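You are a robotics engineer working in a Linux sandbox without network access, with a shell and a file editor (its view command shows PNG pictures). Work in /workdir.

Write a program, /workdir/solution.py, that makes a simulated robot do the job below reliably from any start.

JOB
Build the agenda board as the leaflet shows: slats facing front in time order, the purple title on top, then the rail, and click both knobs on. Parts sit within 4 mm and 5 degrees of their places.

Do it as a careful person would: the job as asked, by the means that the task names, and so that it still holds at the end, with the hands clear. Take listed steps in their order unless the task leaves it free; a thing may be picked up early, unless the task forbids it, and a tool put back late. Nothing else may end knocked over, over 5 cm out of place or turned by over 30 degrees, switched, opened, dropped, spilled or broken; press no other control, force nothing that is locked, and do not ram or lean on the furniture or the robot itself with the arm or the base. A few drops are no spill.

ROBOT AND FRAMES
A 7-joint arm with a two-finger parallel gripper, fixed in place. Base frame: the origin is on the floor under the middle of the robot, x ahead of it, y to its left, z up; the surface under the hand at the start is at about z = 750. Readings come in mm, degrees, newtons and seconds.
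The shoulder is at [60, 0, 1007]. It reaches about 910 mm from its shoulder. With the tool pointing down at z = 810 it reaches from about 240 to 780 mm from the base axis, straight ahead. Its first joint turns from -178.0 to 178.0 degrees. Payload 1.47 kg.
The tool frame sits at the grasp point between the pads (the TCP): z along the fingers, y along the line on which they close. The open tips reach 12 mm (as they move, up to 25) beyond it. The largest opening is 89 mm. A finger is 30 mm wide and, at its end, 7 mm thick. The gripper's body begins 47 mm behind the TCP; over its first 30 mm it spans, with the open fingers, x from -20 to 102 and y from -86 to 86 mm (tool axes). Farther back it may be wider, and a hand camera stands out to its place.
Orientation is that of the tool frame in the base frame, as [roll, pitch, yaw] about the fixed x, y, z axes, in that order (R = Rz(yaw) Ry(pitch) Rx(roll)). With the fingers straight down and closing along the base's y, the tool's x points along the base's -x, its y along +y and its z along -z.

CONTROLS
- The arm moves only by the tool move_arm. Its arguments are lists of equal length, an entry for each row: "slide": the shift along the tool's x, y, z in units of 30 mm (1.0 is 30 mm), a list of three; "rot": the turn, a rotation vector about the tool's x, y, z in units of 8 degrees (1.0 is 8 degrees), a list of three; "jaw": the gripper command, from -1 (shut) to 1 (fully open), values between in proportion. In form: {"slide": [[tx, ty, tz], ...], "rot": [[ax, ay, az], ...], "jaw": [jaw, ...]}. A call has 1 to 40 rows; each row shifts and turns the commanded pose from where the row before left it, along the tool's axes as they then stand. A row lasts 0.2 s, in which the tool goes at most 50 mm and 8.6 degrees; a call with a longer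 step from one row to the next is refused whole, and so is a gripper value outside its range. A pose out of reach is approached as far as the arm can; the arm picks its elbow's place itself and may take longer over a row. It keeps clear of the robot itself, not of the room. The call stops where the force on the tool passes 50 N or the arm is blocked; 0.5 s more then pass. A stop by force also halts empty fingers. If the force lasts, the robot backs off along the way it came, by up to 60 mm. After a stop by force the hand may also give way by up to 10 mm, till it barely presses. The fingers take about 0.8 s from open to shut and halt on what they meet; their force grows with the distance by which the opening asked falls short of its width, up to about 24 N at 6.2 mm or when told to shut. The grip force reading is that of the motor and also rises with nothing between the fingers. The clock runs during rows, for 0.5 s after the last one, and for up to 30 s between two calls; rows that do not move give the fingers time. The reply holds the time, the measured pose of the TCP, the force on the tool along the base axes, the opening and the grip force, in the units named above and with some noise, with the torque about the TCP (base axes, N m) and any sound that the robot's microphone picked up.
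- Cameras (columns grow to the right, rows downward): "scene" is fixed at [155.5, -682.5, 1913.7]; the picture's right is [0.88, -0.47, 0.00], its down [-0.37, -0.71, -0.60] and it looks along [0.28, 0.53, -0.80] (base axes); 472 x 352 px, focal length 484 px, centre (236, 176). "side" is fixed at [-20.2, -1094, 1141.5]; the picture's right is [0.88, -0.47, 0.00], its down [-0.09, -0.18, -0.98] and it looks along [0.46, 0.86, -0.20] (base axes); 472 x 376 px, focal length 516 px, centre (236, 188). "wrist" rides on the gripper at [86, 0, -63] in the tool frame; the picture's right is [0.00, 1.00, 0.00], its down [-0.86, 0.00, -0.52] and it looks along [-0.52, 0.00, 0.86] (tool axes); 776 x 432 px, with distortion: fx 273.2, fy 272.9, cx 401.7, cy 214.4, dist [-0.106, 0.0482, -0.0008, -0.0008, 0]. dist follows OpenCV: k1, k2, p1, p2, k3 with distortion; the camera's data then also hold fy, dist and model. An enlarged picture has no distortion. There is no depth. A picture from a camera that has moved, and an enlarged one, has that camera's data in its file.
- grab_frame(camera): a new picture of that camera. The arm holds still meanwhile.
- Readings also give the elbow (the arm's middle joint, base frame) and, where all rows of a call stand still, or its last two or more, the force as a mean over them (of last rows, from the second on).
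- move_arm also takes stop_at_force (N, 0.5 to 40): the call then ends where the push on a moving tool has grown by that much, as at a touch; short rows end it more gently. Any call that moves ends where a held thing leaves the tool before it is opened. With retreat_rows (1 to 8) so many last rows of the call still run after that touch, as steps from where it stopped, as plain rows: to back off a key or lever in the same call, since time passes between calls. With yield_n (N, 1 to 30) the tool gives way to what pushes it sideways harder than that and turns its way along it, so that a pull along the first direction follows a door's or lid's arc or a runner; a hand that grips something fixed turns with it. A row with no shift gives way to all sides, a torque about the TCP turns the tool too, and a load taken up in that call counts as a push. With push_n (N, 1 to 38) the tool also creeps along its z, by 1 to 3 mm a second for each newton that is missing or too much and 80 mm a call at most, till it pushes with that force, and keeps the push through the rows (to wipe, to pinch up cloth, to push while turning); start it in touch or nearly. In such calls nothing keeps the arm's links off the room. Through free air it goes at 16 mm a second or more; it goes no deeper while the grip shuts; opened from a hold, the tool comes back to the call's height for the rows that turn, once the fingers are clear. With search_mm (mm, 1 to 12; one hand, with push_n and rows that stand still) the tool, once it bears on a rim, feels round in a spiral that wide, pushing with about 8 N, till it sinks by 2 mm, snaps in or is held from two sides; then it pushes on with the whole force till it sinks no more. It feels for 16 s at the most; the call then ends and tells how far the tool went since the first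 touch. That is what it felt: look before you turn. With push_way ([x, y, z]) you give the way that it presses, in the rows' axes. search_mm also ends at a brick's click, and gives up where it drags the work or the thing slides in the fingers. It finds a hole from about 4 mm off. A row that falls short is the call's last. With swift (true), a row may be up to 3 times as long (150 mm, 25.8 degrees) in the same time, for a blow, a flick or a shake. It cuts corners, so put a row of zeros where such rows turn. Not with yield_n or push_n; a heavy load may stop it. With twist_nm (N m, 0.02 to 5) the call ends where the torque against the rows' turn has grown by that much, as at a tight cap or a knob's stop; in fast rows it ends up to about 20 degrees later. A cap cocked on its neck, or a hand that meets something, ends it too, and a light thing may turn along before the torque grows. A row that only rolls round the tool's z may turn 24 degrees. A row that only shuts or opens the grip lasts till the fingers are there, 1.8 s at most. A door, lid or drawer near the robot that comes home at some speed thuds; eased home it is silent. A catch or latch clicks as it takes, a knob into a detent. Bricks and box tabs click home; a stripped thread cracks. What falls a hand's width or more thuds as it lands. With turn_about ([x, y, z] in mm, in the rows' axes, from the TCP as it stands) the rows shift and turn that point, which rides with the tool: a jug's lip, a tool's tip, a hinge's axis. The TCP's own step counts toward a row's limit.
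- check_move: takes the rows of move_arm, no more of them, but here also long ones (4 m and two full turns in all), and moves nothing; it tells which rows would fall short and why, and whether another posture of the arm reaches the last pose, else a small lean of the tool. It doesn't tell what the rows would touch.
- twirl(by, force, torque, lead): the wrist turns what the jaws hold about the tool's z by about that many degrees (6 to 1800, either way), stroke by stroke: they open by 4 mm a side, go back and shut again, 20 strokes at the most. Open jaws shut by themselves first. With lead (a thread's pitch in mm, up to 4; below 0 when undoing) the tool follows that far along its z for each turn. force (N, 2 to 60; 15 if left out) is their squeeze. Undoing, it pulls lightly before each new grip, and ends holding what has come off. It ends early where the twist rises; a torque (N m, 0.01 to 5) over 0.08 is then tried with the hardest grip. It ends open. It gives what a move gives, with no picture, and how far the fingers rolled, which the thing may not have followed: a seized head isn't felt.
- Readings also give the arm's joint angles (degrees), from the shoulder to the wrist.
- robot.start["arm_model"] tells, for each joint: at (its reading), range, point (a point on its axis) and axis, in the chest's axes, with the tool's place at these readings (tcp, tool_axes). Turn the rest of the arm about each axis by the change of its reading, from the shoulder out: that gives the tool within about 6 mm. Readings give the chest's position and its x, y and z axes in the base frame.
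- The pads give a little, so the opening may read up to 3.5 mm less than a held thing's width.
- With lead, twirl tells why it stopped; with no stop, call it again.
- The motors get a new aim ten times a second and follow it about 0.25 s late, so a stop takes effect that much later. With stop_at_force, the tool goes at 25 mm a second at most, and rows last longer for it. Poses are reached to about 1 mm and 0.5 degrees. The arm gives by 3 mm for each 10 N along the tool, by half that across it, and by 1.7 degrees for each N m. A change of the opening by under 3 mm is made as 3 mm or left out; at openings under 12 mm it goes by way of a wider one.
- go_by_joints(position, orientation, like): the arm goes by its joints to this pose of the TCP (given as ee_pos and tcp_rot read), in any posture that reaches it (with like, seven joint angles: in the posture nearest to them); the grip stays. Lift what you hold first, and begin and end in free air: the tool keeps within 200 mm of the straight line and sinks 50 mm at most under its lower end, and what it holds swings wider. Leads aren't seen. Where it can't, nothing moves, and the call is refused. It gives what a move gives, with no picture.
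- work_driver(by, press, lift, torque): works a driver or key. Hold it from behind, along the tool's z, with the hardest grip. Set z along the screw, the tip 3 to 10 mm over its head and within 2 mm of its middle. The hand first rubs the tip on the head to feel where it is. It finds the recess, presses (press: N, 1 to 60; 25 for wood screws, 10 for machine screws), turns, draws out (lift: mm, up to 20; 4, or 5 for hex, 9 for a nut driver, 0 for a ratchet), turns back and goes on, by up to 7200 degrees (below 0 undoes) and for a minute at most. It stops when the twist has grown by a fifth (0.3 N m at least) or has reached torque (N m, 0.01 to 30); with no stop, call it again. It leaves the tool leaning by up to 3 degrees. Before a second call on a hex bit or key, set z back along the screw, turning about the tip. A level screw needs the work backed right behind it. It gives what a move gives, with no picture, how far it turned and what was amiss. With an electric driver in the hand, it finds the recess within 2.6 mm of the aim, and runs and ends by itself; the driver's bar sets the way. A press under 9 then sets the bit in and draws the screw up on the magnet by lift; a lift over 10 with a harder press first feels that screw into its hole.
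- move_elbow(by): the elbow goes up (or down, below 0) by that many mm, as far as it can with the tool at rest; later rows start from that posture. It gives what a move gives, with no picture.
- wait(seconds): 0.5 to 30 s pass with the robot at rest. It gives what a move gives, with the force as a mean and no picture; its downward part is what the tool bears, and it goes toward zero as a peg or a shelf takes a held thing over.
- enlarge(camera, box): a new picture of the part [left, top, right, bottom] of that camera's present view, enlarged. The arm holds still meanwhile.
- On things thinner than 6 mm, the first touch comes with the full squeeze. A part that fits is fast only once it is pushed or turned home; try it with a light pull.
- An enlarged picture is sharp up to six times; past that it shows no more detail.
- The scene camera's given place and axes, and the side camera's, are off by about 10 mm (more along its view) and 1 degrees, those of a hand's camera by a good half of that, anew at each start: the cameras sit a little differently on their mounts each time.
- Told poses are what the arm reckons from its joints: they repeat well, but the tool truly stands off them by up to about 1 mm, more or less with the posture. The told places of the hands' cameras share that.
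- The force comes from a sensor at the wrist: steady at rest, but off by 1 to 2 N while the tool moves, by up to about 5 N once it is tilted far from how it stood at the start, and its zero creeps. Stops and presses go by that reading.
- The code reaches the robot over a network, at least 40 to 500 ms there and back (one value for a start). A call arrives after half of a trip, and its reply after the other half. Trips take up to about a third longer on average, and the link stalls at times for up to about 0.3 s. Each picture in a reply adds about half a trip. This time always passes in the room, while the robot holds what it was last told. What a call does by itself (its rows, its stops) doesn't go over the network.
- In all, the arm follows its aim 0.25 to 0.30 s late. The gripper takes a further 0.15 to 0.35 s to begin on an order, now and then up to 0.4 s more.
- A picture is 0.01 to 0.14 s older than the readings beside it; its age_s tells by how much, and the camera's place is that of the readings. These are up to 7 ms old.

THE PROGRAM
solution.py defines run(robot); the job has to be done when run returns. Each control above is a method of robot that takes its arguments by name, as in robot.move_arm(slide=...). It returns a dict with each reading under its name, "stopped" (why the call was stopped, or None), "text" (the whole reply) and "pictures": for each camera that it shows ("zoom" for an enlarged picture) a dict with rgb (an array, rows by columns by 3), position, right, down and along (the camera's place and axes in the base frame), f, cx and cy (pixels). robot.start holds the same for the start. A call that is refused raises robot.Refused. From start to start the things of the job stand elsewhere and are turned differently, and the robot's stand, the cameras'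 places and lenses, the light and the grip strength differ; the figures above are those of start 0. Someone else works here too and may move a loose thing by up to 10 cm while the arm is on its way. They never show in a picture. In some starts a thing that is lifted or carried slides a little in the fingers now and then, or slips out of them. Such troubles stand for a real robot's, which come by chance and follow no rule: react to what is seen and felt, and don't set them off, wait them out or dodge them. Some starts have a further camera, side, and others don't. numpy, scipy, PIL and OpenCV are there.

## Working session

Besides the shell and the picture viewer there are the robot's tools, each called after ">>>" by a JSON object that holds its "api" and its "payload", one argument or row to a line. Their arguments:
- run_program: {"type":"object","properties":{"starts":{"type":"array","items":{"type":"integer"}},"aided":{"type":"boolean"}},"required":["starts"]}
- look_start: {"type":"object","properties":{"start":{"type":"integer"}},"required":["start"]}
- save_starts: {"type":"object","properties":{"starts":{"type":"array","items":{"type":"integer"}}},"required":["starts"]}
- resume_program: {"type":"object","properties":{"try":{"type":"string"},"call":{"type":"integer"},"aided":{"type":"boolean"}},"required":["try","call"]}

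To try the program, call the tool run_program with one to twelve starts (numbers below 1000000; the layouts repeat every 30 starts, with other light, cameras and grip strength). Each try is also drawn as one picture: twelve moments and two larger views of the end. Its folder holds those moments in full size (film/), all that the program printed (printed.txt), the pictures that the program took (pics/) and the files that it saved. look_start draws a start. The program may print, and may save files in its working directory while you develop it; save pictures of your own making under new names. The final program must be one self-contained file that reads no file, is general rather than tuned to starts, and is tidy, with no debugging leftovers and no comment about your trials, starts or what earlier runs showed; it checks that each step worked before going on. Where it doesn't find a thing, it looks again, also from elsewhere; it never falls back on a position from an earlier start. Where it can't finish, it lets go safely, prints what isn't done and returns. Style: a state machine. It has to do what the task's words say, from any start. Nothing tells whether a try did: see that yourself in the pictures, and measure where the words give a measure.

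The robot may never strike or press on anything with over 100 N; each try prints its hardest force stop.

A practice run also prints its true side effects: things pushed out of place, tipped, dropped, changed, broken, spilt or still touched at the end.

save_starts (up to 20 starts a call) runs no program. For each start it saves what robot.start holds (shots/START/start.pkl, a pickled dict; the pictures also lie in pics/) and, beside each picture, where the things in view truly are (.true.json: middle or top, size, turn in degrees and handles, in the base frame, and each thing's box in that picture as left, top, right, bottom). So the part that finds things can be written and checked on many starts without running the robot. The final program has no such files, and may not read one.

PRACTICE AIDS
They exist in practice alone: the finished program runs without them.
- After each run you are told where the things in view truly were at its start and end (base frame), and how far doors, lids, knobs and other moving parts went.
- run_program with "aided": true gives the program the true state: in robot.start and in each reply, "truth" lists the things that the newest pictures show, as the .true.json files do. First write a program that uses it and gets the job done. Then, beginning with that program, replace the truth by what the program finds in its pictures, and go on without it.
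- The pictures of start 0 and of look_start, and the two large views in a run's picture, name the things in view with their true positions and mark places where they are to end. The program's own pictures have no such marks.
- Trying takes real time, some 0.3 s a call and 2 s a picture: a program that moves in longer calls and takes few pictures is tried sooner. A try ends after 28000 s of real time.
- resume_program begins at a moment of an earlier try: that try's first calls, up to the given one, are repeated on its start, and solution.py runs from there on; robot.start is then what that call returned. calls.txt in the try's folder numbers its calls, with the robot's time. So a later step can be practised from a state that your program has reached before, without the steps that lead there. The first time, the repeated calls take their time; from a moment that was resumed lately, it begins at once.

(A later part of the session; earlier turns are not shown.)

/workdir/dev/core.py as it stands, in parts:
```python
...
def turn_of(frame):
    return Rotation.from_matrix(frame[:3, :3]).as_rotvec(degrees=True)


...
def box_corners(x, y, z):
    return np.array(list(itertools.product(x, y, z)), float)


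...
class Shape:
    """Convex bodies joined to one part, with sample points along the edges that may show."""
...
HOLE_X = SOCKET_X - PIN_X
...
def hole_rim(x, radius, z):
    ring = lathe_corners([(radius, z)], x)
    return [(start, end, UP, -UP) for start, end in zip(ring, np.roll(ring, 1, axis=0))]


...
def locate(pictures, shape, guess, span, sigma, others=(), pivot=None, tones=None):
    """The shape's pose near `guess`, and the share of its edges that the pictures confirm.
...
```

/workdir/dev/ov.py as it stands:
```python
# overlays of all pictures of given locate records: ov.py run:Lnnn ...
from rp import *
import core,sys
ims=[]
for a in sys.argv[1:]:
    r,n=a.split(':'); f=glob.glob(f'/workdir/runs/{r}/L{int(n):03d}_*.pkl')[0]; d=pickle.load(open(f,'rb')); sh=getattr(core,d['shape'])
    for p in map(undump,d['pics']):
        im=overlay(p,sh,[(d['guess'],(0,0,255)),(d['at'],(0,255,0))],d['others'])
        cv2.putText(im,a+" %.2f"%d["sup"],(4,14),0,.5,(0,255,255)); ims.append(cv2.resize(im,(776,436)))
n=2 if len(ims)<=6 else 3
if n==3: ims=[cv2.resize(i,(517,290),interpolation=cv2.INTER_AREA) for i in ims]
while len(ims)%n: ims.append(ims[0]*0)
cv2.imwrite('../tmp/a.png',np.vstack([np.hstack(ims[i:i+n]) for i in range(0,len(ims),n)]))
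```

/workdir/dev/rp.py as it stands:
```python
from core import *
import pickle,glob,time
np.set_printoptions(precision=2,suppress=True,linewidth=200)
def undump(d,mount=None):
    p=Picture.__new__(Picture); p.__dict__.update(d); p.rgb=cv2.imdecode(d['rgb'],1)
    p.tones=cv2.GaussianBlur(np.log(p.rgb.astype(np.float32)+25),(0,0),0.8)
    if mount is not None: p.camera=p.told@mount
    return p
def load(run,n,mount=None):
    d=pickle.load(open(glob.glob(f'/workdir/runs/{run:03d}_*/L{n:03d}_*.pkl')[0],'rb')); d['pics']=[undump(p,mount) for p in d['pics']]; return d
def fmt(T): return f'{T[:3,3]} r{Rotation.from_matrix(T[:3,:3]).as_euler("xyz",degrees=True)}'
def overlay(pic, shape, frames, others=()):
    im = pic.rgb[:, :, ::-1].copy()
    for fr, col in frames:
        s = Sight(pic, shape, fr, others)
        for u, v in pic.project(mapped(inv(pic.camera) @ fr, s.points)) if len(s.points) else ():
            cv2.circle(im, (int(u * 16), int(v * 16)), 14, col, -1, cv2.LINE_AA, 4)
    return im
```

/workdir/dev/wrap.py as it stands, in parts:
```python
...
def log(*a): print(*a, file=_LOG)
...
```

View /workdir/tmp/a.png

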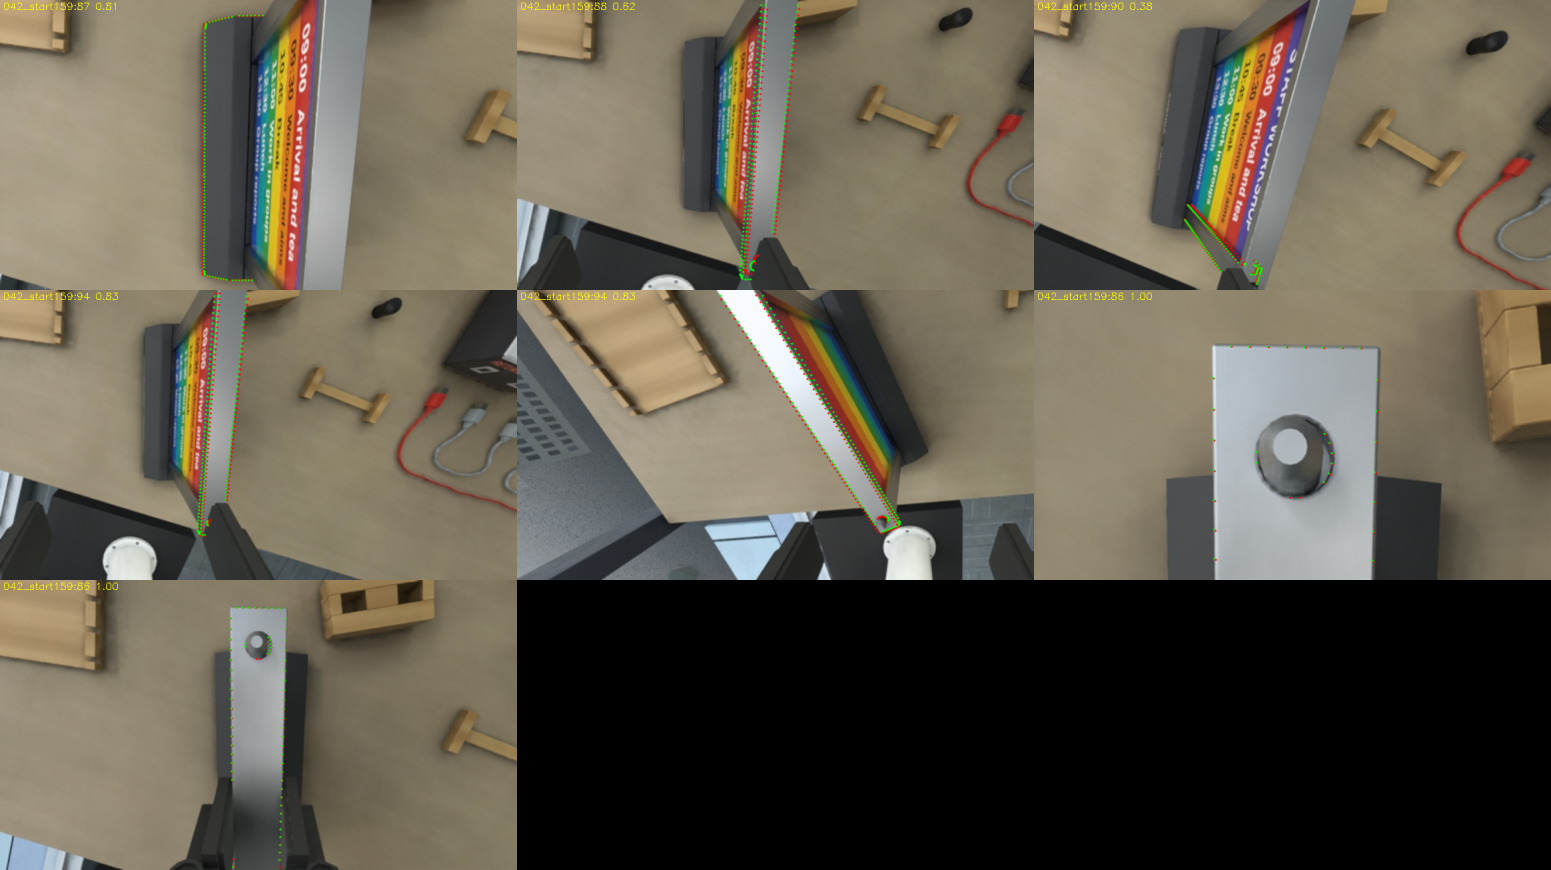

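```bash
cd /workdir/dev; awk '/== FIND rail/{f=1} /== FIND knob/{f=0} f' ../runs/042_start151/log.txt | sed 's/ j\[.*\] e\[[^]]*\]//' | cut -c1-150 | grep -v 'enlarge\|route' | head -120
```

```text
== FIND rail call 251 real 484
   #252 494.4 move7  [448.9, 50.2, 1149.0] [180.0, -20.1, -0.1] F[-0.3, -0.2, 0.3] w88.8  
   ?? text out of reach, approached as far as the arm can: row 1
   #253 496.0 move0  [450.1, 50.0, 1149.1] [179.9, -20.0, 0.0] F[0.1, 0.2, 0.1] w88.8  
   #254 497.7 go_b0  [450.0, 49.9, 1149.5] [-179.9, -20.0, 0.0] F[-0.4, -0.1, -0.3] w88.8  
   #255 500.0 move7  [465.5, 259.2, 1072.6] [-180.0, -0.1, 32.3] F[-0.6, -0.1, 0.6] w88.8  
  L078_PLINTH sup 0.97 d [-0.79 -0.08 -0.35] r [-0.    0.   -0.02] at [529.77 186.06 749.61] r[ -0.     0.01 175.25] 0.1s
  L079_POST sup 0.96 d [ 0.15 -0.07  0.  ] r [ 0.  -0.  -0.2] at [423.48 194.71 757.46] r[ 0.   -0.   -4.94] 0.0s
  L080_POST sup 0.88 d [0.31 0.48 0.  ] r [-0.05  0.06  0.02] at [634.49 177.   757.46] r[ -0.05   0.07 175.29] 0.3s
   #258 505.1 move11  [381.8, -117.2, 1036.3] [180.0, -30.2, -19.9] F[-0.2, 0.0, 0.0] w88.8  
  L081_RAIL sup 0.88 d [-1.1   0.79 -0.32] r [ 0.02 -0.    0.77] at [ 496.18 -158.75  763.68] r[ 0.02 -0.   72.39] 2.0s
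== PLAN rail call 259 real 494
  grasp [30.    0.   18.62] r[180. -20.   0.] lean 0.0 direct True
== PICK rail call 259 real 495
   #260 508.2 move1  [381.8, -116.8, 1036.1] [180.0, -30.2, -19.9] F[-0.4, 0.0, 0.0] w40.0  
   #261 511.8 move13  [487.5, -187.7, 813.9] [179.8, -20.3, -107.5] F[-0.1, 0.3, 0.3] w40.0  
  L082_RAIL sup 0.71 d [-0.48 -1.18 -0.16] r [0.   0.02 0.13] at [ 495.2  -157.94  763.51] r[  -0.02    0.03 -107.48] 0.4s
   #263 515.0 move8 4 [485.6, -187.0, 782.5] [179.8, -20.3, -107.3] F[-0.4, 0.2, 0.2] w40.0  
   #264 516.5 move1  [485.6, -187.0, 782.7] [179.9, -19.8, -107.4] F[-0.2, 0.5, 0.0] w22.0  
   #265 518.7 move7 12 [485.6, -187.2, 815.1] [179.9, -19.9, -107.4] F[-0.1, 0.3, -1.0] w22.0  
== GAUGE rail call 265 real 504
  L083_RAIL sup 0.66 d [0.48 0.03 0.67] r [ 0.01 -0.77  0.15] at [ 494.6  -158.23  795.59] r[  -0.07    0.69 -107.53] 0.3s
  L084_RAIL sup 0.84 d [-0.02  0.25  8.64] r [0.01 3.75 0.25] at [ 494.11 -159.18  785.29] r[  -0.06   -3.82 -107.63] 0.9s
  L085_RAIL sup 0.76 d [0.5  0.92 0.55] r [ 0.01 -0.84  0.08] at [ 493.92 -158.03  796.02] r[  -0.08    0.96 -107.41] 0.3s
   #268 522.4 move1  [485.3, -186.8, 832.9] [179.8, -19.8, -107.3] F[-0.4, 0.0, -1.1] w22.0  
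== SET_DOWN rail call 268 real 509
   #269 523.7 move2 4 [486.8, -187.9, 823.6] [179.9, -16.2, -107.3] F[-0.1, 0.1, -1.2] w22.0  
   #270 526.4 move9 5 [486.6, -188.3, 785.1] [-180.0, -16.5, -107.3] F[-0.6, 0.7, 2.3] w22.0  
   #271 528.0 move1  [486.0, -187.8, 783.3] [-179.9, -16.0, -107.3] F[-0.2, 0.0, 0.1] w40.4  
   #272 529.3 move2  [485.4, -188.2, 810.3] [-179.9, -16.0, -107.3] F[-0.2, -0.5, -0.2] w40.4  
== FIND rail call 272 real 514
   #273 531.4 move1  [485.6, -188.3, 810.2] [-179.9, -16.0, -107.3] F[-0.2, -0.4, -0.3] w88.8  
   #274 536.2 move20  [466.8, 258.3, 1072.6] [-180.0, -0.1, 32.5] F[0.5, -0.2, -0.6] w88.8  
  L086_PLINTH sup 0.96 d [-0.62 -0.12 -0.34] r [-0.    0.01 -0.02] at [529.6  186.12 749.62] r[ -0.     0.01 175.25] 0.2s
  L087_POST sup 0.96 d [ 0.06 -0.14  0.  ] r [ 0.   -0.   -0.18] at [423.38 194.65 757.46] r[ 0.   -0.   -4.91] 0.1s
  L088_POST sup 0.88 d [ 0.17  0.53 -0.  ] r [-0.06  0.07  0.03] at [634.65 176.96 757.46] r[ -0.06   0.07 175.3 ] 1.2s
   #277 541.0 move11  [379.0, -116.6, 1036.9] [-179.7, -30.2, -19.8] F[-0.3, 0.2, 0.0] w88.8  
  L089_RAIL sup 0.88 d [ 0.43  1.48 -0.29] r [-0.03  0.    0.28] at [ 496.48 -158.8   763.22] r[  -0.05    0.03 -107.2 ] 2.2s
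== PLAN rail call 278 real 526
  grasp [30.    0.   18.62] r[180. -20.   0.] lean 0.0 direct True
== PICK rail call 278 real 526
   #279 544.2 move1  [379.1, -116.5, 1037.1] [-179.9, -30.2, -20.1] F[-0.3, -0.3, 0.1] w40.0  
   #280 547.7 move13  [488.0, -187.9, 815.1] [179.9, -20.0, -107.2] F[0.1, -0.1, -0.2] w40.0  
  L090_RAIL sup 0.88 d [-0.42 -1.5  -0.39] r [0.   0.04 0.03] at [ 495.18 -157.95  762.83] r[  -0.05    0.07 -107.17] 0.5s
   #282 550.9 move8 4 [485.9, -187.5, 782.0] [179.9, -20.0, -107.1] F[-0.1, 0.0, -0.2] w40.0  
   #283 552.6 move1  [485.9, -187.5, 782.3] [180.0, -20.0, -107.1] F[0.0, -0.1, 0.2] w22.0  
   #284 554.8 move7 12 [485.6, -187.8, 814.2] [179.9, -20.1, -107.1] F[-0.2, -0.2, -1.0] w22.0  
== GAUGE rail call 284 real 534
  L091_RAIL sup 0.77 d [0.07 0.73 0.24] r [0.01 0.66 0.07] at [ 493.83 -158.28  794.09] r[  -0.06   -0.69 -107.15] 0.3s
  L092_RAIL sup 0.79 d [-1.53  0.53  6.83] r [0.01 6.65 0.28] at [ 493.92 -158.98  784.45] r[  -0.05   -6.68 -107.35] 0.8s
  L093_RAIL sup 0.76 d [-0.03  0.9   0.36] r [0.01 0.3  0.07] at [ 493.84 -158.22  794.79] r[  -0.04   -0.37 -107.15] 1.1s
== CARRY rail call 286 real 539
   #287 558.6 move2  [485.6, -186.9, 864.2] [179.9, -20.0, -107.1] F[-0.3, -0.1, -0.9] w22.0  
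   #288 562.1 move13  [556.6, 155.6, 1002.8] [-179.7, -19.4, -4.8] F[0.0, -0.1, -1.2] w22.0  
== INSERT rail call 288 real 544
  L094_RAIL sup 0.85 d [-1.8   0.08 -0.44] r [0.01 3.2  0.19] at [525.98 157.88 982.04] r[ 0.26 -3.23 -4.93] 0.6s
  L095_POST sup 0.93 d [-0.01 -1.   -0.12] r [-0.02 -0.15  0.24] at [635.15 176.22 757.34] r[  0.01   0.15 175.5 ] 0.1s
   #291 564.7 move1  [556.4, 155.1, 1010.4] [179.9, -19.3, -4.7] F[0.0, 0.3, -1.2] w22.0  
   #292 566.9 move8 4 [560.3, 173.6, 1003.6] [179.7, -16.6, -4.3] F[-0.2, -0.8, -1.5] w22.0  stopped in row 6: the force on the tool changed by as muc
!! TROUBLE INSERT the rail was stopped above its place
== RECOVER rail call 292 real 550
== GAUGE rail call 292 real 550
  L096_RAIL sup 0.84 d [-1.67 -0.55  0.07] r [-0.01  3.21 -0.19] at [528.29 176.34 982.82] r[ 0.1  -3.73 -4.42] 0.5s
   #295 569.3 move1  [559.4, 174.2, 1012.7] [179.8, -16.6, -4.5] F[-0.1, -0.4, -1.3] w22.0  
== CARRY rail call 295 real 555
   #296 570.6 move2  [560.3, 154.9, 1051.1] [179.4, -12.9, -4.6] F[0.1, -0.5, -1.2] w22.0  
   #297 572.0 move2  [559.9, 156.0, 1001.4] [179.4, -12.9, -4.5] F[-0.2, 0.0, -1.3] w22.0  
== INSERT rail call 297 real 557
  L097_RAIL sup 0.89 d [0.18 0.62 0.65] r [-0.    0.37 -0.08] at [526.65 158.14 981.59] r[-0.2  -0.38 -4.58] 0.3s
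  L098_POST sup 0.93 d [-0.08 -1.14  0.26] r [-0.   -0.03 -0.14] at [634.62 176.15 757.73] r[  0.     0.03 175.12] 0.1s
   #300 575.8 move8 4 [562.5, 176.8, 1002.8] [179.6, -12.3, -4.1] F[-0.2, 0.1, -1.0] w22.0  stopped in row 7: the force on the tool changed by as much
!! TROUBLE INSERT the rail was stopped above its place
== RECOVER rail call 300 real 562
== SET_DOWN rail call 300 real 562
   #301 577.4 move3  [563.7, 107.4, 1053.3] [179.6, -12.3, -4.2] F[-0.1, -0.1, -1.2] w22.0  
   #302 580.8 move13  [489.7, -192.0, 831.7] [179.4, -12.8, -106.3] F[0.2, 0.0, -0.9] w22.0  
   #303 582.3 move3  [489.4, -191.9, 831.6] [179.4, -12.8, -106.3] F[-0.2, 0.2, -1.2] w22.0  
   #304 583.4 move1  [485.3, -191.0, 829.5] [179.5, -12.4, -107.3] F[-0.3, -0.2, -0.9] w22.0  
== GAUGE rail call 304 real 568
  L099_RAIL sup 0.73 d [0.92 0.41 0.77] r [ 0.01 -0.99 -0.07] at [ 494.22 -158.45  809.42] r[  -0.07    1.05 -107.27] 0.6s
  L100_RAIL sup 0.70 d [0.73 0.24 5.09] r [0.01 2.24 0.06] at [ 494.29 -158.87  803.27] r[  -0.08   -2.19 -107.38] 1.5s
  L101_RAIL sup 0.75 d [-2.1   0.98 -0.35] r [ 0.    3.93 -0.08] at [ 494.2  -158.52  813.81] r[  -0.47    3.67 -107.31] 0.5s
   #307 587.5 move3 4 [486.3, -190.5, 816.0] [179.5, -12.9, -107.3] F[-0.1, 0.1, -1.3] w22.0  
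   #308 590.1 move9 5 [486.0, -189.9, 785.0] [179.2, -13.3, -107.2] F[0.1, 0.7, 1.0] w22.0  stopped in row 9: the force on the tool changed by as much
   #309 591.6 move1  [486.0, -190.3, 785.1] [179.3, -13.3, -107.3] F[0.1, 0.0, 0.2] w40.4  
   #310 592.9 move2  [485.9, -189.9, 811.8] [179.3, -13.3, -107.3] F[-0.5, -0.1, -0.4] w40.4  
== FIND rail call 310 real 580
   #311 595.0 move1  [486.0, -190.0, 811.8] [179.3, -13.3, -107.3] F[-0.4, -0.1, -0.2] w88.8  
   #312 599.9 move20  [467.6, 257.9, 1073.4] [-179.7, 0.1, 32.5] F[0.1, -0.2, 0.0] w88.8  
  L102_PLINTH sup 0.96 d [-0.45 -0.18 -0.49] r [-0.    0.   -0.02] at [529.44 186.19 749.47] r[  0.     0.01 175.25] 0.1s
  L103_POST sup 0.96 d [0.37 1.2  0.  ] r [-0.05 -0.06 -0.15] at [423.98 195.76 757.46] r[-0.05 -0.06 -4.89] 0.0s
  L104_POST sup 0.88 d [0.18 0.63 0.  ] r [-0.04  0.05 -0.04] at [634.57 176.82 757.46] r[ -0.04   0.05 175.23] 0.2s
   #315 604.6 move11  [379.6, -117.2, 1037.0] [-179.9, -29.8, -20.1] F[-0.3, 0.1, 0.5] w88.8  
  L105_RAIL sup 0.90 d [ 0.32  1.82 -0.02] r [-0.03 -0.   -0.39] at [ 496.81 -158.79  762.8 ] r[  -0.08    0.07 -107.56] 0.8s
== PLAN rail call 316 real 589
  grasp [30.    0.   18.62] r[180. -20.   0.] lean 0.0 direct True
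== PICK rail call 316 real 589
   #317 607.5 move1  [380.0, -116.4, 1036.8] [180.0, -29.8, -20.0] F[-0.3, 0.2, 0.2] w40.0  
   #318 611.0 move13  [487.3, -187.6, 812.7] [179.7, -19.6, -107.8] F[-0.6, 0.1, 0.1] w40.0  
  L106_RAIL sup 0.87 d [-0.32 -1.84 -0.46] r [ 0.    0.05 -0.11] at [ 495.16 -157.93  762.34] r[  -0.08    0.11 -107.67] 0.8s
   #320 614.3 move8 4 [484.6, -186.7, 780.8] [179.7, -19.6, -107.6] F[-0.4, 0.0, -0.1] w40.0  
   #321 616.0 move1  [484.7, -186.6, 781.0] [179.7, -19.6, -107.6] F[-0.1, 0.0, 0.1] w22.0  
   #322 618.2 move7 12 [485.1, -186.9, 813.0] [179.7, -19.7, -107.6] F[-0.2, -0.2, -0.7] w22.0  
== GAUGE rail call 322 real 597
  L107_RAIL sup 0.70 d [0.11 0.52 0.37] r [ 0.01 -0.06 -0.12] at [ 493.61 -157.74  793.96] r[  -0.25    0.08 -107.55] 0.8s
  L108_RAIL sup 0.82 d [-0.28  0.5   7.98] r [0.   4.31 0.12] at [ 493.36 -158.8   784.12] r[  -0.26   -4.3  -107.77] 1.3s
  L109_RAIL sup 0.71 d [0.39 0.45 0.32] r [ 0.01  0.39 -0.15] at [ 493.56 -157.75  793.57] r[  -0.25   -0.09 -107.53] 0.5s
   #325 621.6 move1  [484.8, -186.9, 832.0] [179.7, -19.6, -107.7] F[0.1, 0.0, -1.3] w22.0  
== SET_DOWN rail call 325 real 603
   #326 623.1 move3 4 [485.4, -187.1, 820.2] [179.8, -15.1, -107.6] F[-0.6, -0.2, -1.1] w22.0  
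   #327 625.8 move8 5 [485.6, -187.2, 784.4] [179.8, -15.2, -107.6] F[0.0, 0.0, 0.7] w22.0  stopped in row 8: the force on the tool changed by as much
   #328 627.5 move1  [485.4, -187.3, 784.4] [179.8, -15.2, -107.6] F[-0.5, -0.1, 0.5] w40.4  
   #329 628.7 move2  [485.2, -187.5, 811.8] [179.9, -15.2, -107.6] F[-0.2, 0.1, 0.0] w40.4  
== FIND rail call 329 real 607
   #330 630.8 move1  [485.3, -187.3, 811.5] [179.8, -15.2, -107.6] F[-0.1, 0.0, 0.0] w88.4  
   #331 635.7 move20  [467.8, 257.6, 1073.3] [-179.6, 0.0, 32.1] F[-0.7, -0.2, -0.1] w88.4  
   #332 637.1 move3  [467.7, 257.8, 1073.3] [-179.6, 0.0, 32.0] F[-0.7, -0.5, 0.0] w88.4  
  L110_PLINTH sup 0.97 d [-0.58 -0.08 -0.36] r [-0.  0. -0.] at [529.56 186.08 749.6 ] r[ -0.     0.   175.26] 0.2s
  L111_POST sup 0.97 d [0.26 1.15 0.  ] r [-0.06 -0.06 -0.14] at [423.87 195.71 757.46] r[-0.06 -0.06 -4.87] 0.1s
  L112_POST sup 0.88 d [ 0.2   0.59 -0.  ] r [-0.04  0.05 -0.03] at [634.54 176.86 757.46] r[ -0.04   0.05 175.24] 0.6s
```

```bash
cd /workdir/dev; timeout 60 python3 ov.py 042_start151:83 042_start151:84 042_start151:94; awk '/== FIND rail/{f=1} /== FIND knob/{f=0} f' ../runs/042_start151/log.txt | sed 's/ j\[.*\] e\[[^]]*\]//' | cut -c1-150 | grep -v 'enlarge\|route' | tail -n +121 | grep -v '#'; grep calib ../runs/042_start151/log.txt
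```

```text
  L113_RAIL sup 0.87 d [-0.36  0.57  0.44] r [-0.02 -0.01  0.22] at [ 495.81 -157.76  762.79] r[  -0.11    0.11 -107.45] 0.8s
== PLAN rail call 336 real 617
  grasp [30.    0.   18.62] r[180. -20.   0.] lean 0.0 direct True
== PICK rail call 336 real 617
  L114_RAIL sup 0.86 d [-0.12 -1.84 -0.4 ] r [0.   0.04 0.12] at [ 494.09 -157.09  762.39] r[  -0.1     0.15 -107.33] 0.3s
== GAUGE rail call 342 real 624
  L115_RAIL sup 0.68 d [-0.22  0.24  0.4 ] r [ 0.   -0.1  -0.17] at [ 492.47 -156.72  795.  ] r[  -0.36    0.15 -107.25] 0.5s
  L116_RAIL sup 0.80 d [-0.68  0.31  7.94] r [-0.    4.39  0.03] at [ 492.14 -157.7   785.12] r[  -0.36   -4.35 -107.42] 1.1s
  L117_RAIL sup 0.74 d [0.21 0.66 0.9 ] r [ 0.01 -0.55 -0.19] at [ 492.   -157.17  793.94] r[  -0.4     0.66 -107.24] 0.5s
== SET_DOWN rail call 345 real 630
== FIND rail call 349 real 635
  L118_PLINTH sup 0.96 d [-0.61 -0.15 -0.38] r [-0.    0.01 -0.03] at [529.59 186.14 749.59] r[ -0.     0.01 175.24] 0.1s
  L119_POST sup 0.95 d [0.22 1.14 0.  ] r [-0.06 -0.06 -0.15] at [423.83 195.7  757.46] r[-0.06 -0.06 -4.88] 0.1s
  L120_POST sup 0.89 d [ 0.33  0.65 -0.  ] r [-0.04  0.05  0.03] at [634.41 176.82 757.46] r[ -0.04   0.05 175.3 ] 0.5s
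  L121_RAIL sup 0.87 d [ 1.22 -0.06  0.27] r [-0.02 -0.   -0.07] at [ 493.66 -158.23  762.66] r[  -0.13    0.15 -107.4 ] 1.1s
== PLAN rail call 355 real 643
  grasp [30.    0.   18.62] r[180. -20.   0.] lean 0.0 direct True
== PICK rail call 355 real 643
  L122_RAIL sup 0.92 d [-0.21 -1.83 -0.4 ] r [ 0.    0.04 -0.1 ] at [ 491.98 -157.48  762.26] r[  -0.13    0.18 -107.5 ] 0.1s
== GAUGE rail call 361 real 650
  L123_RAIL sup 0.73 d [0.34 0.71 0.66] r [ 0.01  0.15 -0.04] at [ 490.75 -156.79  794.04] r[  -0.54    0.03 -107.77] 0.3s
  L124_RAIL sup 0.84 d [-0.11  0.72  7.51] r [0.   4.25 0.22] at [ 490.5  -157.71  785.02] r[  -0.54   -4.07 -107.98] 0.6s
  L125_RAIL sup 0.75 d [-0.58  0.53  0.48] r [ 0.01  0.24 -0.07] at [ 490.64 -156.81  793.46] r[  -0.57   -0.21 -107.72] 0.2s
== CARRY rail call 363 real 653
== INSERT rail call 365 real 658
  L126_RAIL sup 0.71 d [-0.07  0.08  0.44] r [0.01 0.02 0.05] at [527.44 157.52 983.34] r[ 0.38 -0.03 -5.09] 0.6s
  L127_RAIL sup 0.70 d [-0.32  0.02  2.47] r [0.01 1.36 0.13] at [527.64 157.62 980.6 ] r[ 0.38 -1.36 -5.17] 0.9s
  L128_RAIL sup 0.75 d [-0.5   0.86  0.32] r [-0.    0.41  0.1 ] at [527.52 157.65 982.6 ] r[-0.07 -0.33 -5.2 ] 0.4s
  L129_POST sup 0.95 d [ 0.14 -1.14 -0.02] r [-0.02 -0.15  0.06] at [635.29 176.1  757.45] r[  0.01   0.15 175.32] 0.1s
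== RELEASE rail call 370 real 667
  L130_RAIL sup 0.90 d [-0.28 -0.34 -0.16] r [ 0.01 -0.08 -0.03] at [528.24 185.95 954.14] r[-0.14  0.16 -5.57] 0.4s
== CHECK rail call 374 real 672
  L131_PLINTH sup 0.95 d [-0.72 -0.44 -0.2 ] r [-0.    0.   -0.05] at [529.72 186.43 749.76] r[ -0.     0.   175.22] 0.1s
  L132_RAIL sup 0.90 d [ 0.37 -0.33 -0.28] r [-0.04 -0.   -0.72] at [528.63 186.42 955.18] r[ -0.04  -0.   174.55] 0.2s
  calib [-3.14 -0.51 -8.42] [ 0.   -0.4   0.04] [528.97 186.05 749.96] r[  0.     0.   175.27] 0.99
```

View /workdir/tmp/a.png

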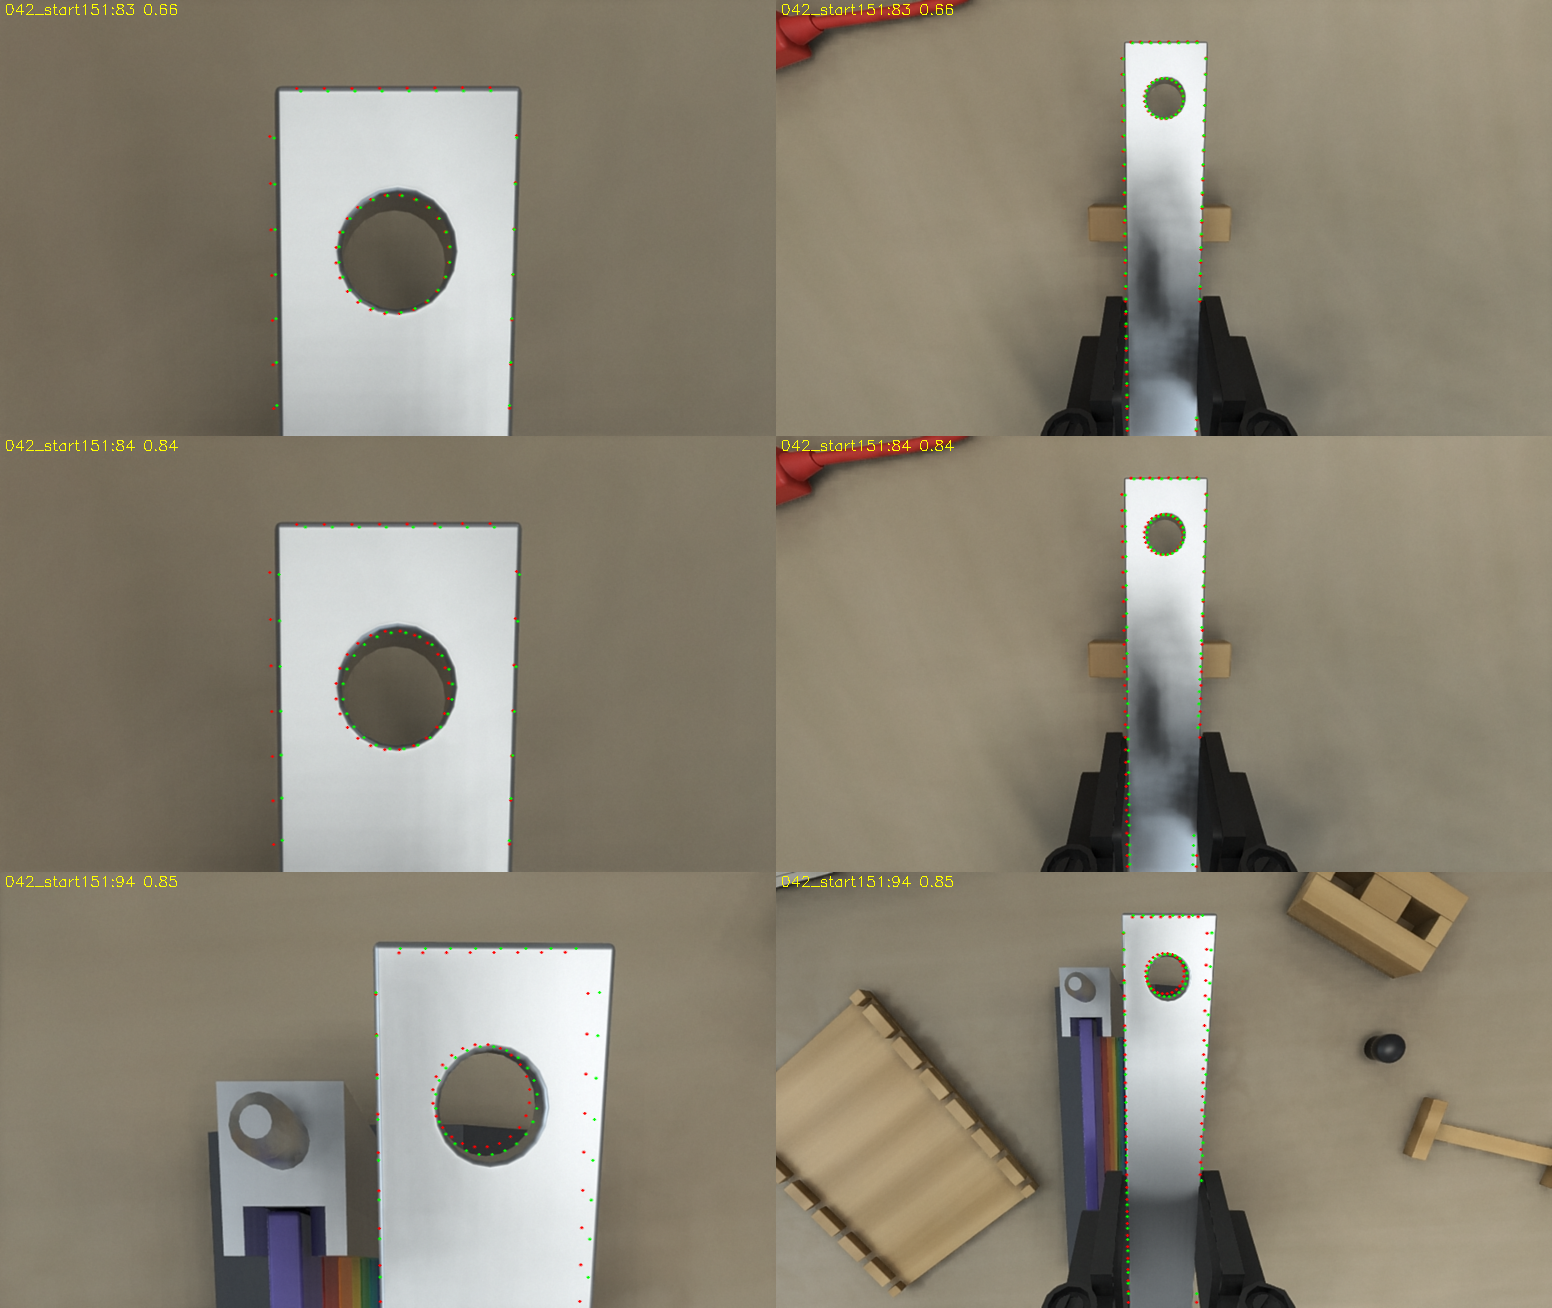

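```bash
cd /workdir/dev; cat rp.py; cat > t20.py <<'EOF'
# replay in-hand rail fits with variants of the model
from rp import *
import core,sys,re
from core import *
def rail(h): return Shape([box_corners((-113-h,113+h),(-h,h),(0,8))], hole_rim(HOLE_X,5.2,8)+hole_rim(-HOLE_X,5.2,8))
shapes=[rail(11),rail(10.8)]
np.set_printoptions(precision=1,suppress=True,linewidth=200)
for run in sorted(sum([glob.glob('/workdir/runs/'+p) for p in sys.argv[1:]],[])):
    lines=open(run+'/log.txt').read().split('\n'); state=None; done=0
    for ln in lines:
        if ln.startswith('=='): state=ln.split()[1:3]; first=True
        m=re.match(r'  (L\d+_RAIL)',ln)
        if m and state[1]=='rail' and state[0] in('GAUGE','INSERT') and first:
            first=False; done+=1
            if done>2 and '151' not in run: continue
            d=pickle.load(open(f'{run}/{m[1]}.pkl','rb')); pics=[undump(p) for p in d['pics']]
            out=f"{run[-3:]} {m[1][:4]} {state[0][:3]}"
            for sh in shapes:
                for span,sig in (((1.2,1.2,0,0,1.2,0),(1,1,1,.2,2,.3)),((10,1.2,14,0,12,0),(5,1,8,.2,6,.3))):
                    at,sup=locate(pics,sh,d['guess'],span,sig,d['others'],d['pivot'])
                    P=d['pivot']; dd=inv(P)@at@inv(d['guess'])@P
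                    out+=f" | {sup:.2f} {dd[0,3]:4.1f} {dd[1,3]:4.1f} {dd[2,3]:4.1f} {turn_of(dd)[1]:4.1f}"
                out+=' |'
            print(out,flush=True)
EOF
timeout 550 python3 t20.py '042_*' '035_*'
```

```text
from core import *
import pickle,glob,time
np.set_printoptions(precision=2,suppress=True,linewidth=200)
def undump(d,mount=None):
    p=Picture.__new__(Picture); p.__dict__.update(d); p.rgb=cv2.imdecode(d['rgb'],1)
    p.tones=cv2.GaussianBlur(np.log(p.rgb.astype(np.float32)+25),(0,0),0.8)
    if mount is not None: p.camera=p.told@mount
    return p
def load(run,n,mount=None):
    d=pickle.load(open(glob.glob(f'/workdir/runs/{run:03d}_*/L{n:03d}_*.pkl')[0],'rb')); d['pics']=[undump(p,mount) for p in d['pics']]; return d
def fmt(T): return f'{T[:3,3]} r{Rotation.from_matrix(T[:3,:3]).as_euler("xyz",degrees=True)}'
def overlay(pic, shape, frames, others=()):
    im = pic.rgb[:, :, ::-1].copy()
    for fr, col in frames:
        s = Sight(pic, shape, fr, others)
        for u, v in pic.project(mapped(inv(pic.camera) @ fr, s.points)) if len(s.points) else ():
            cv2.circle(im, (int(u * 16), int(v * 16)), 14, col, -1, cv2.LINE_AA, 4)
    return im
134 L089 GAU | 0.85  0.1 -0.2  0.9 -0.6 | 0.73 -0.9  0.1  6.3  3.6 | | 0.87 -0.9 -0.3  0.1  0.8 | 0.80 -1.0 -0.1  2.4  2.1 |
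134 L090 INS | 0.72 -0.4 -0.1  0.1  1.0 | 0.91 -1.6  0.0  1.8  3.4 | | 0.77 -1.1 -0.0 -0.4  1.9 | 0.85 -1.3 -0.1  0.4  2.6 |
139 L085 GAU | 0.75  0.7  0.2  0.7  0.1 | 0.75  0.4  0.5  5.9  2.9 | | 0.86  0.2  0.3  0.4  0.7 | 0.82  0.2  0.4  3.8  2.4 |
139 L088 INS | 0.87 -0.1 -0.3  0.2  0.4 | 0.87 -0.2 -0.3  2.5  1.6 | | 0.90 -0.4 -0.4 -0.1  0.8 | 0.90 -0.4 -0.4 -0.5  0.7 |
140 L109 GAU | 0.78  0.5 -0.3  1.1 -0.1 | 0.80  0.2 -0.0  7.4  3.4 | | 0.97  0.2 -0.0  0.3  0.2 | 0.87  0.0 -0.0  5.0  2.7 |
140 L112 INS | 0.98  0.1  0.1  0.3  0.0 | 0.98  0.1  0.1  0.7  0.3 | | 0.98 -0.3  0.2 -0.7  0.3 | 0.98 -0.2  0.2 -1.6 -0.3 |
142 L085 GAU | 0.83  0.7  0.1  1.0 -0.3 | 0.82  0.3  0.2  7.5  3.4 | | 0.95  0.3  0.1  0.6  0.3 | 0.91  0.2  0.2  3.9  2.0 |
142 L086 INS | 0.98 -0.2 -0.6  0.5  0.4 | 0.98 -0.3 -0.6  1.1  0.8 | | 0.98 -0.6 -0.6 -0.7  0.5 | 0.98 -0.5 -0.6 -1.1  0.2 |
143 L102 GAU | 0.67  0.0 -0.2  0.7 -0.1 | 0.75 -0.5  0.3  6.0  3.0 | | 0.90 -0.1 -0.0  0.7  0.4 | 0.75 -0.5  0.3  4.4  2.7 |
143 L105 INS | 0.86  0.5 -0.3  0.2 -0.5 | 0.91  0.0 -0.3  0.8  0.4 | | 0.94 -0.4 -0.3 -0.3  0.9 | 0.93 -0.5 -0.3 -0.3  1.0 |
144 L167 GAU | 0.90  0.5  1.1  0.7  0.6 | 0.84  0.1  0.9  6.5  4.0 | | 0.95  0.3  1.1 -0.0  0.9 | 0.88  0.1  0.9  3.0  2.6 |
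144 L168 INS | 0.80  0.7  0.0  0.5 -0.8 | 0.79  0.5 -0.0  2.1  0.3 | | 0.77  0.3 -0.0 -0.2 -0.2 | 0.77  0.4 -0.0 -0.9 -0.6 |
145 L090 GAU | 0.83  0.7  0.9  0.9  0.1 | 0.86  0.6  0.7  5.9  2.6 | | 0.99  0.5  0.9  0.7  0.4 | 0.97  0.4  0.8  2.8  1.6 |
145 L091 INS | 0.92 -0.0 -0.3  0.4  0.3 | 0.89 -0.2 -0.2  3.2  1.8 | | 0.97 -0.3 -0.3 -0.0  0.6 | 0.97 -0.3 -0.3  0.1  0.7 |
146 L083 GAU | 0.71  0.2  0.0  1.0  0.1 | 0.77 -0.0  0.0  6.1  2.9 | | 0.86 -0.1 -0.1  1.0  0.8 | 0.83 -0.2 -0.2  3.9  2.4 |
146 L086 INS | 0.86 -0.2 -0.4  0.7  0.4 | 0.82 -0.4 -0.3  2.6  1.6 | | 0.90 -0.5 -0.4 -0.1  0.7 | 0.90 -0.5 -0.4  0.3  0.9 |
147 L083 GAU | 0.84 -0.0 -0.1  0.4  0.1 | 0.78 -0.2 -0.3  5.0  2.6 | | 0.96 -0.2 -0.1  0.6  0.7 | 0.91 -0.3 -0.2  2.0  1.5 |
147 L084 INS | 0.92  0.3 -0.5  0.3 -0.2 | 0.85 -0.2 -0.4  2.3  1.3 | | 0.92 -0.3 -0.5 -0.2  0.5 | 0.93 -0.3 -0.5 -0.7  0.2 |
148 L090 GAU | 0.82 -0.3  0.1  0.6  0.1 | 0.77 -0.6  0.3  5.7  2.9 | | 0.91 -0.6  0.2  0.8  0.7 | 0.89 -0.8  0.2  2.8  2.0 |
148 L129 GAU | 0.77  1.8  0.6  1.1 -1.0 | 0.75 -0.1  0.7  4.7  1.6 | | 0.90  0.6  0.6  0.5  0.1 | 0.90 -0.5  0.7  2.7  1.8 |
149 L083 GAU | 0.87  0.3  0.2  0.7 -0.2 | 0.90 -0.6 -0.1  5.3  4.0 | | 0.89 -0.1  0.1  0.0  0.4 | 0.92 -0.6  0.3 -1.0  1.3 |
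149 L084 INS | 0.88 -0.8  0.1 -0.2  0.5 | 0.91 -0.9  0.1  0.1  0.7 | | 0.74 -0.5  0.4 -0.1  0.4 | 0.93 -1.0  0.1 -2.4  0.0 |
141 L209 GAU | 0.90 -0.0  1.0  0.8  0.1 | 0.88 -0.2  1.0  4.5  2.1 | | 0.98 -0.2  0.9  0.1  0.4 | 0.98 -0.3  0.9  0.6  0.6 |
141 L210 INS | 0.97 -0.4 -0.1 -0.0  1.0 | 0.97 -0.5 -0.0  1.1  1.6 | | 0.98 -0.6 -0.1 -0.3  1.3 | 0.98 -0.7 -0.1 -0.3  1.4 |
150 L085 GAU | 0.80  1.0 -0.3  1.3 -1.1 | 0.79 -0.2 -0.1  6.6  3.1 | | 0.93  0.3 -0.4  0.7 -0.1 | 0.82 -0.3 -0.2  3.8  2.2 |
150 L086 INS | 0.84 -0.5 -0.1 -0.2  1.5 | 0.85 -0.6 -0.1 -0.4  1.5 | | 0.90 -0.7 -0.0 -0.7  1.9 | 0.85 -0.5 -0.1 -2.7  0.7 |
151 L083 GAU | 0.66  0.5  0.0  0.7 -0.8 | 0.84 -0.0  0.3  8.6  3.7 | | 0.91  0.1  0.4  0.6 -0.0 | 0.93 -0.1  0.3  5.4  2.6 |
151 L091 GAU | 0.77  0.1  0.7  0.2  0.7 | 0.79 -1.5  0.5  6.8  6.7 | | 0.85 -0.7  0.5  0.2  2.1 | 0.89 -1.6  0.5  5.2  6.2 |
151 L094 INS | 0.85 -1.8  0.1 -0.4  3.2 | 0.90 -3.4  0.0  5.4 10.1 | | 0.86 -1.9 -0.1 -0.6  3.7 | 0.91 -3.7 -0.1  2.7  9.2 |
151 L096 GAU | 0.84 -1.7 -0.6  0.1  3.2 | 0.88 -1.6 -0.2  3.8  5.7 | | 0.91 -1.8 -0.5 -0.3  3.6 | 0.90 -1.8 -0.3  1.8  5.1 |
151 L097 INS | 0.89  0.2  0.6  0.6  0.4 | 0.90  0.2  0.7  4.1  2.8 | | 0.95 -0.0  0.5  0.4  1.2 | 0.94 -0.0  0.6  1.8  2.2 |
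151 L099 GAU | 0.73  0.9  0.4  0.8 -1.0 | 0.70  0.7  0.2  5.1  2.2 | | 0.94  0.4  0.3  0.4  0.2 | 0.89  0.3  0.1  4.1  3.0 |
151 L107 GAU | 0.70  0.1  0.5  0.4 -0.1 | 0.82 -0.3  0.5  8.0  4.3 | | 0.94 -0.1  0.7  0.6  0.6 | 0.89 -0.3  0.5  4.3  2.9 |
151 L115 GAU | 0.68 -0.2  0.2  0.4 -0.1 | 0.80 -0.7  0.3  7.9  4.4 | | 0.94 -0.4  0.5  0.7  0.7 | 0.92 -0.8  0.3  4.7  3.2 |
151 L123 GAU | 0.73  0.3  0.7  0.7  0.1 | 0.84 -0.1  0.7  7.5  4.3 | | 0.93  0.1  0.8  0.4  0.7 | 0.91 -0.2  0.7  4.7  3.3 |
151 L126 INS | 0.71 -0.1  0.1  0.4  0.0 | 0.70 -0.3  0.0  2.5  1.4 | | 0.69 -0.4 -0.0 -0.3  0.5 | 0.67 -0.3 -0.0 -0.9  0.2 |
152 L091 GAU | 0.97  0.0  0.2  0.6 -0.3 | 0.99 -0.1  0.1  2.4  0.8 | | 0.98 -0.2  0.3 -0.2  0.1 | 0.98 -0.2  0.3 -0.1  0.1 |
152 L092 INS | 0.61 -0.4  0.2  0.1  0.5 | 0.61 -0.5  0.2  0.5  0.7 | | 0.62 -0.8  0.1 -0.7  0.9 | 0.61 -0.6  0.3 -2.2  0.0 |
153 L089 GAU | 0.86  0.5  0.5  0.9  0.0 | 0.84  0.5  0.4  5.1  2.2 | | 0.94  0.3  0.5  1.0  0.5 | 0.90  0.2  0.4  2.8  1.6 |
153 L090 INS | 0.86 -0.0 -0.1  0.7 -0.9 | 0.77 -1.1 -0.3  4.7  2.3 | | 0.88 -0.3 -0.1 -0.4 -0.8 | 0.81 -1.3 -0.2  2.1  1.5 |
154 L085 GAU | 0.77  0.4  0.9  0.7 -0.1 | 0.80  0.2  1.0  6.6  3.1 | | 0.97  0.0  1.1  0.4  0.3 | 0.90 -0.0  1.0  3.6  2.0 |
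154 L088 INS | 0.90  0.0 -0.1 -0.0  0.5 | 0.90 -0.0 -0.1 -0.0  0.5 | | 0.97 -0.3 -0.2 -1.2  0.6 | 0.96 -0.2 -0.2 -2.2 -0.0 |
155 L083 GAU | 0.81  0.0  0.6  0.6 -0.3 | 0.80 -0.2  0.3  6.3  2.8 | | 1.00 -0.2  0.3  1.1  0.5 | 0.97 -0.4  0.3  3.1  1.7 |
155 L084 INS | 0.90 -0.1 -0.7  0.6 -0.5 | 0.94 -0.4 -0.6  2.9  1.0 | | 0.95 -0.6 -0.7 -0.1  0.1 | 0.96 -0.7 -0.5  0.8  0.6 |
156 L088 GAU | 0.76  0.2  0.1  0.4 -0.1 | 0.77 -0.3  0.2  6.9  3.6 | | 0.95 -0.0  0.3  0.6  0.5 | 0.85 -0.3  0.3  3.6  2.2 |
156 L091 INS | 0.98  0.5  0.1  0.6 -0.1 | 0.95  0.3  0.1  3.6  1.5 | | 0.99  0.3  0.1  0.3  0.3 | 0.99  0.2  0.0  1.0  0.7 |
157 L087 GAU | 0.81  0.7  0.6  1.0 -0.3 | 0.84  0.6  0.4  6.4  2.6 | | 0.94  0.3  0.6  0.4  0.2 | 0.92  0.3  0.5  3.5  1.7 |
157 L088 INS | 0.97 -0.7 -0.1  0.5  1.3 | 0.97 -0.8 -0.1  1.9  2.1 | | 0.97 -1.0 -0.1 -0.2  1.5 | 0.99 -1.0 -0.2  1.0  2.2 |
158 L100 GAU | 0.77  0.1 -0.0  0.7 -0.5 | 0.73 -0.3 -0.3  8.7  4.0 | | 0.91 -0.2 -0.3  0.7  0.3 | 0.87 -0.3 -0.2  4.6  2.3 |
158 L103 INS | 0.87 -0.2 -0.8  0.1  0.0 | 0.88 -0.4 -0.7  2.1  1.2 | | 0.89 -0.5 -0.8 -0.2  0.6 | 0.86 -0.5 -0.8 -0.7  0.3 |
159 L083 GAU | 0.83  0.3 -0.4  0.6 -0.4 | 0.87 -0.0 -0.2  3.7  1.6 | | 0.95  0.0 -0.3  0.2  0.3 | 0.90 -0.2 -0.1  3.9  2.3 |
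159 L084 INS | 0.95 -0.1 -0.0 -0.0 -0.1 | 0.95 -0.1 -0.0  0.0 -0.1 | | 0.96 -0.4  0.0 -0.9  0.3 | 0.96 -0.2  0.1 -2.4 -0.7 |
160 L119 GAU | 0.88  0.0 -1.2  0.3  0.2 | 0.81 -0.3 -1.0  6.3  3.5 | | 0.92 -0.1 -1.0  0.8  0.8 | 0.88 -0.3 -1.0  3.1  2.3 |
160 L120 INS | 0.97 -0.3  0.2  0.3  1.6 | 0.98 -0.4  0.1  1.7  2.5 | | 0.98 -0.4  0.2 -0.1  1.9 | 0.97 -0.6  0.0  1.5  2.9 |
```

```bash
cd /workdir/dev; sed -i 's/^def rail(h).*/def rail(h,r=5.2): return Shape([box_corners((-113-h,113+h),(-h,h),(0,8))], hole_rim(HOLE_X,r,8)+hole_rim(-HOLE_X,r,8))/; s/^shapes=.*/shapes=[rail(10.8,5.35),rail(10.7,5.35),rail(10.6,5.4)]/' t20.py; timeout 570 python3 t20.py '042_*' '035_*' > ../tmp/t20.txt; python3 - <<'EOF'
import numpy as np
np.set_printoptions(precision=2,suppress=True,linewidth=200)
for st in ('GAU','INS'):
    rows=np.array([[float(x) for x in l.replace('|',' ').split()[3:]] for l in open('/workdir/tmp/t20.txt') if st in l])
    print(st,len(rows)); print(rows.mean(0).reshape(3,10)); print(rows.std(0).reshape(3,10)); print(rows.min(0).reshape(3,10)[:,[0,5]].T)
EOF
```

```text
GAU 30
[[ 0.99  0.15  0.27  0.45  0.29  0.98  0.02  0.24  2.07  1.24]
 [ 0.98  0.    0.24  0.13  0.47  0.98 -0.03  0.23  0.54  0.74]
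 [ 0.98 -0.05  0.23 -0.47  0.44  0.98  0.02  0.21 -1.16  0.03]]
[[0.02 0.5  0.49 0.36 0.75 0.02 0.51 0.48 1.1  1.03]
 [0.01 0.5  0.48 0.36 0.78 0.02 0.49 0.48 1.1  0.97]
 [0.02 0.47 0.46 0.34 0.85 0.02 0.49 0.47 1.04 0.93]]
[[0.93 0.95 0.9 ]
 [0.9  0.92 0.91]]
INS 24
[[ 0.92 -0.33 -0.13 -0.26  0.65  0.92 -0.36 -0.15 -0.55  0.63]
 [ 0.91 -0.49 -0.12 -0.53  0.89  0.92 -0.44 -0.13 -1.74  0.3 ]
 [ 0.89 -0.54 -0.09 -0.76  0.99  0.9  -0.38 -0.13 -3.24 -0.3 ]]
[[0.1  0.47 0.29 0.44 0.82 0.1  0.78 0.32 1.58 1.84]
 [0.09 0.45 0.28 0.35 0.84 0.1  0.78 0.34 1.56 1.61]
 [0.1  0.46 0.29 0.27 0.86 0.1  0.83 0.35 1.68 1.73]]
[[0.64 0.7  0.64]
 [0.63 0.61 0.58]]
```

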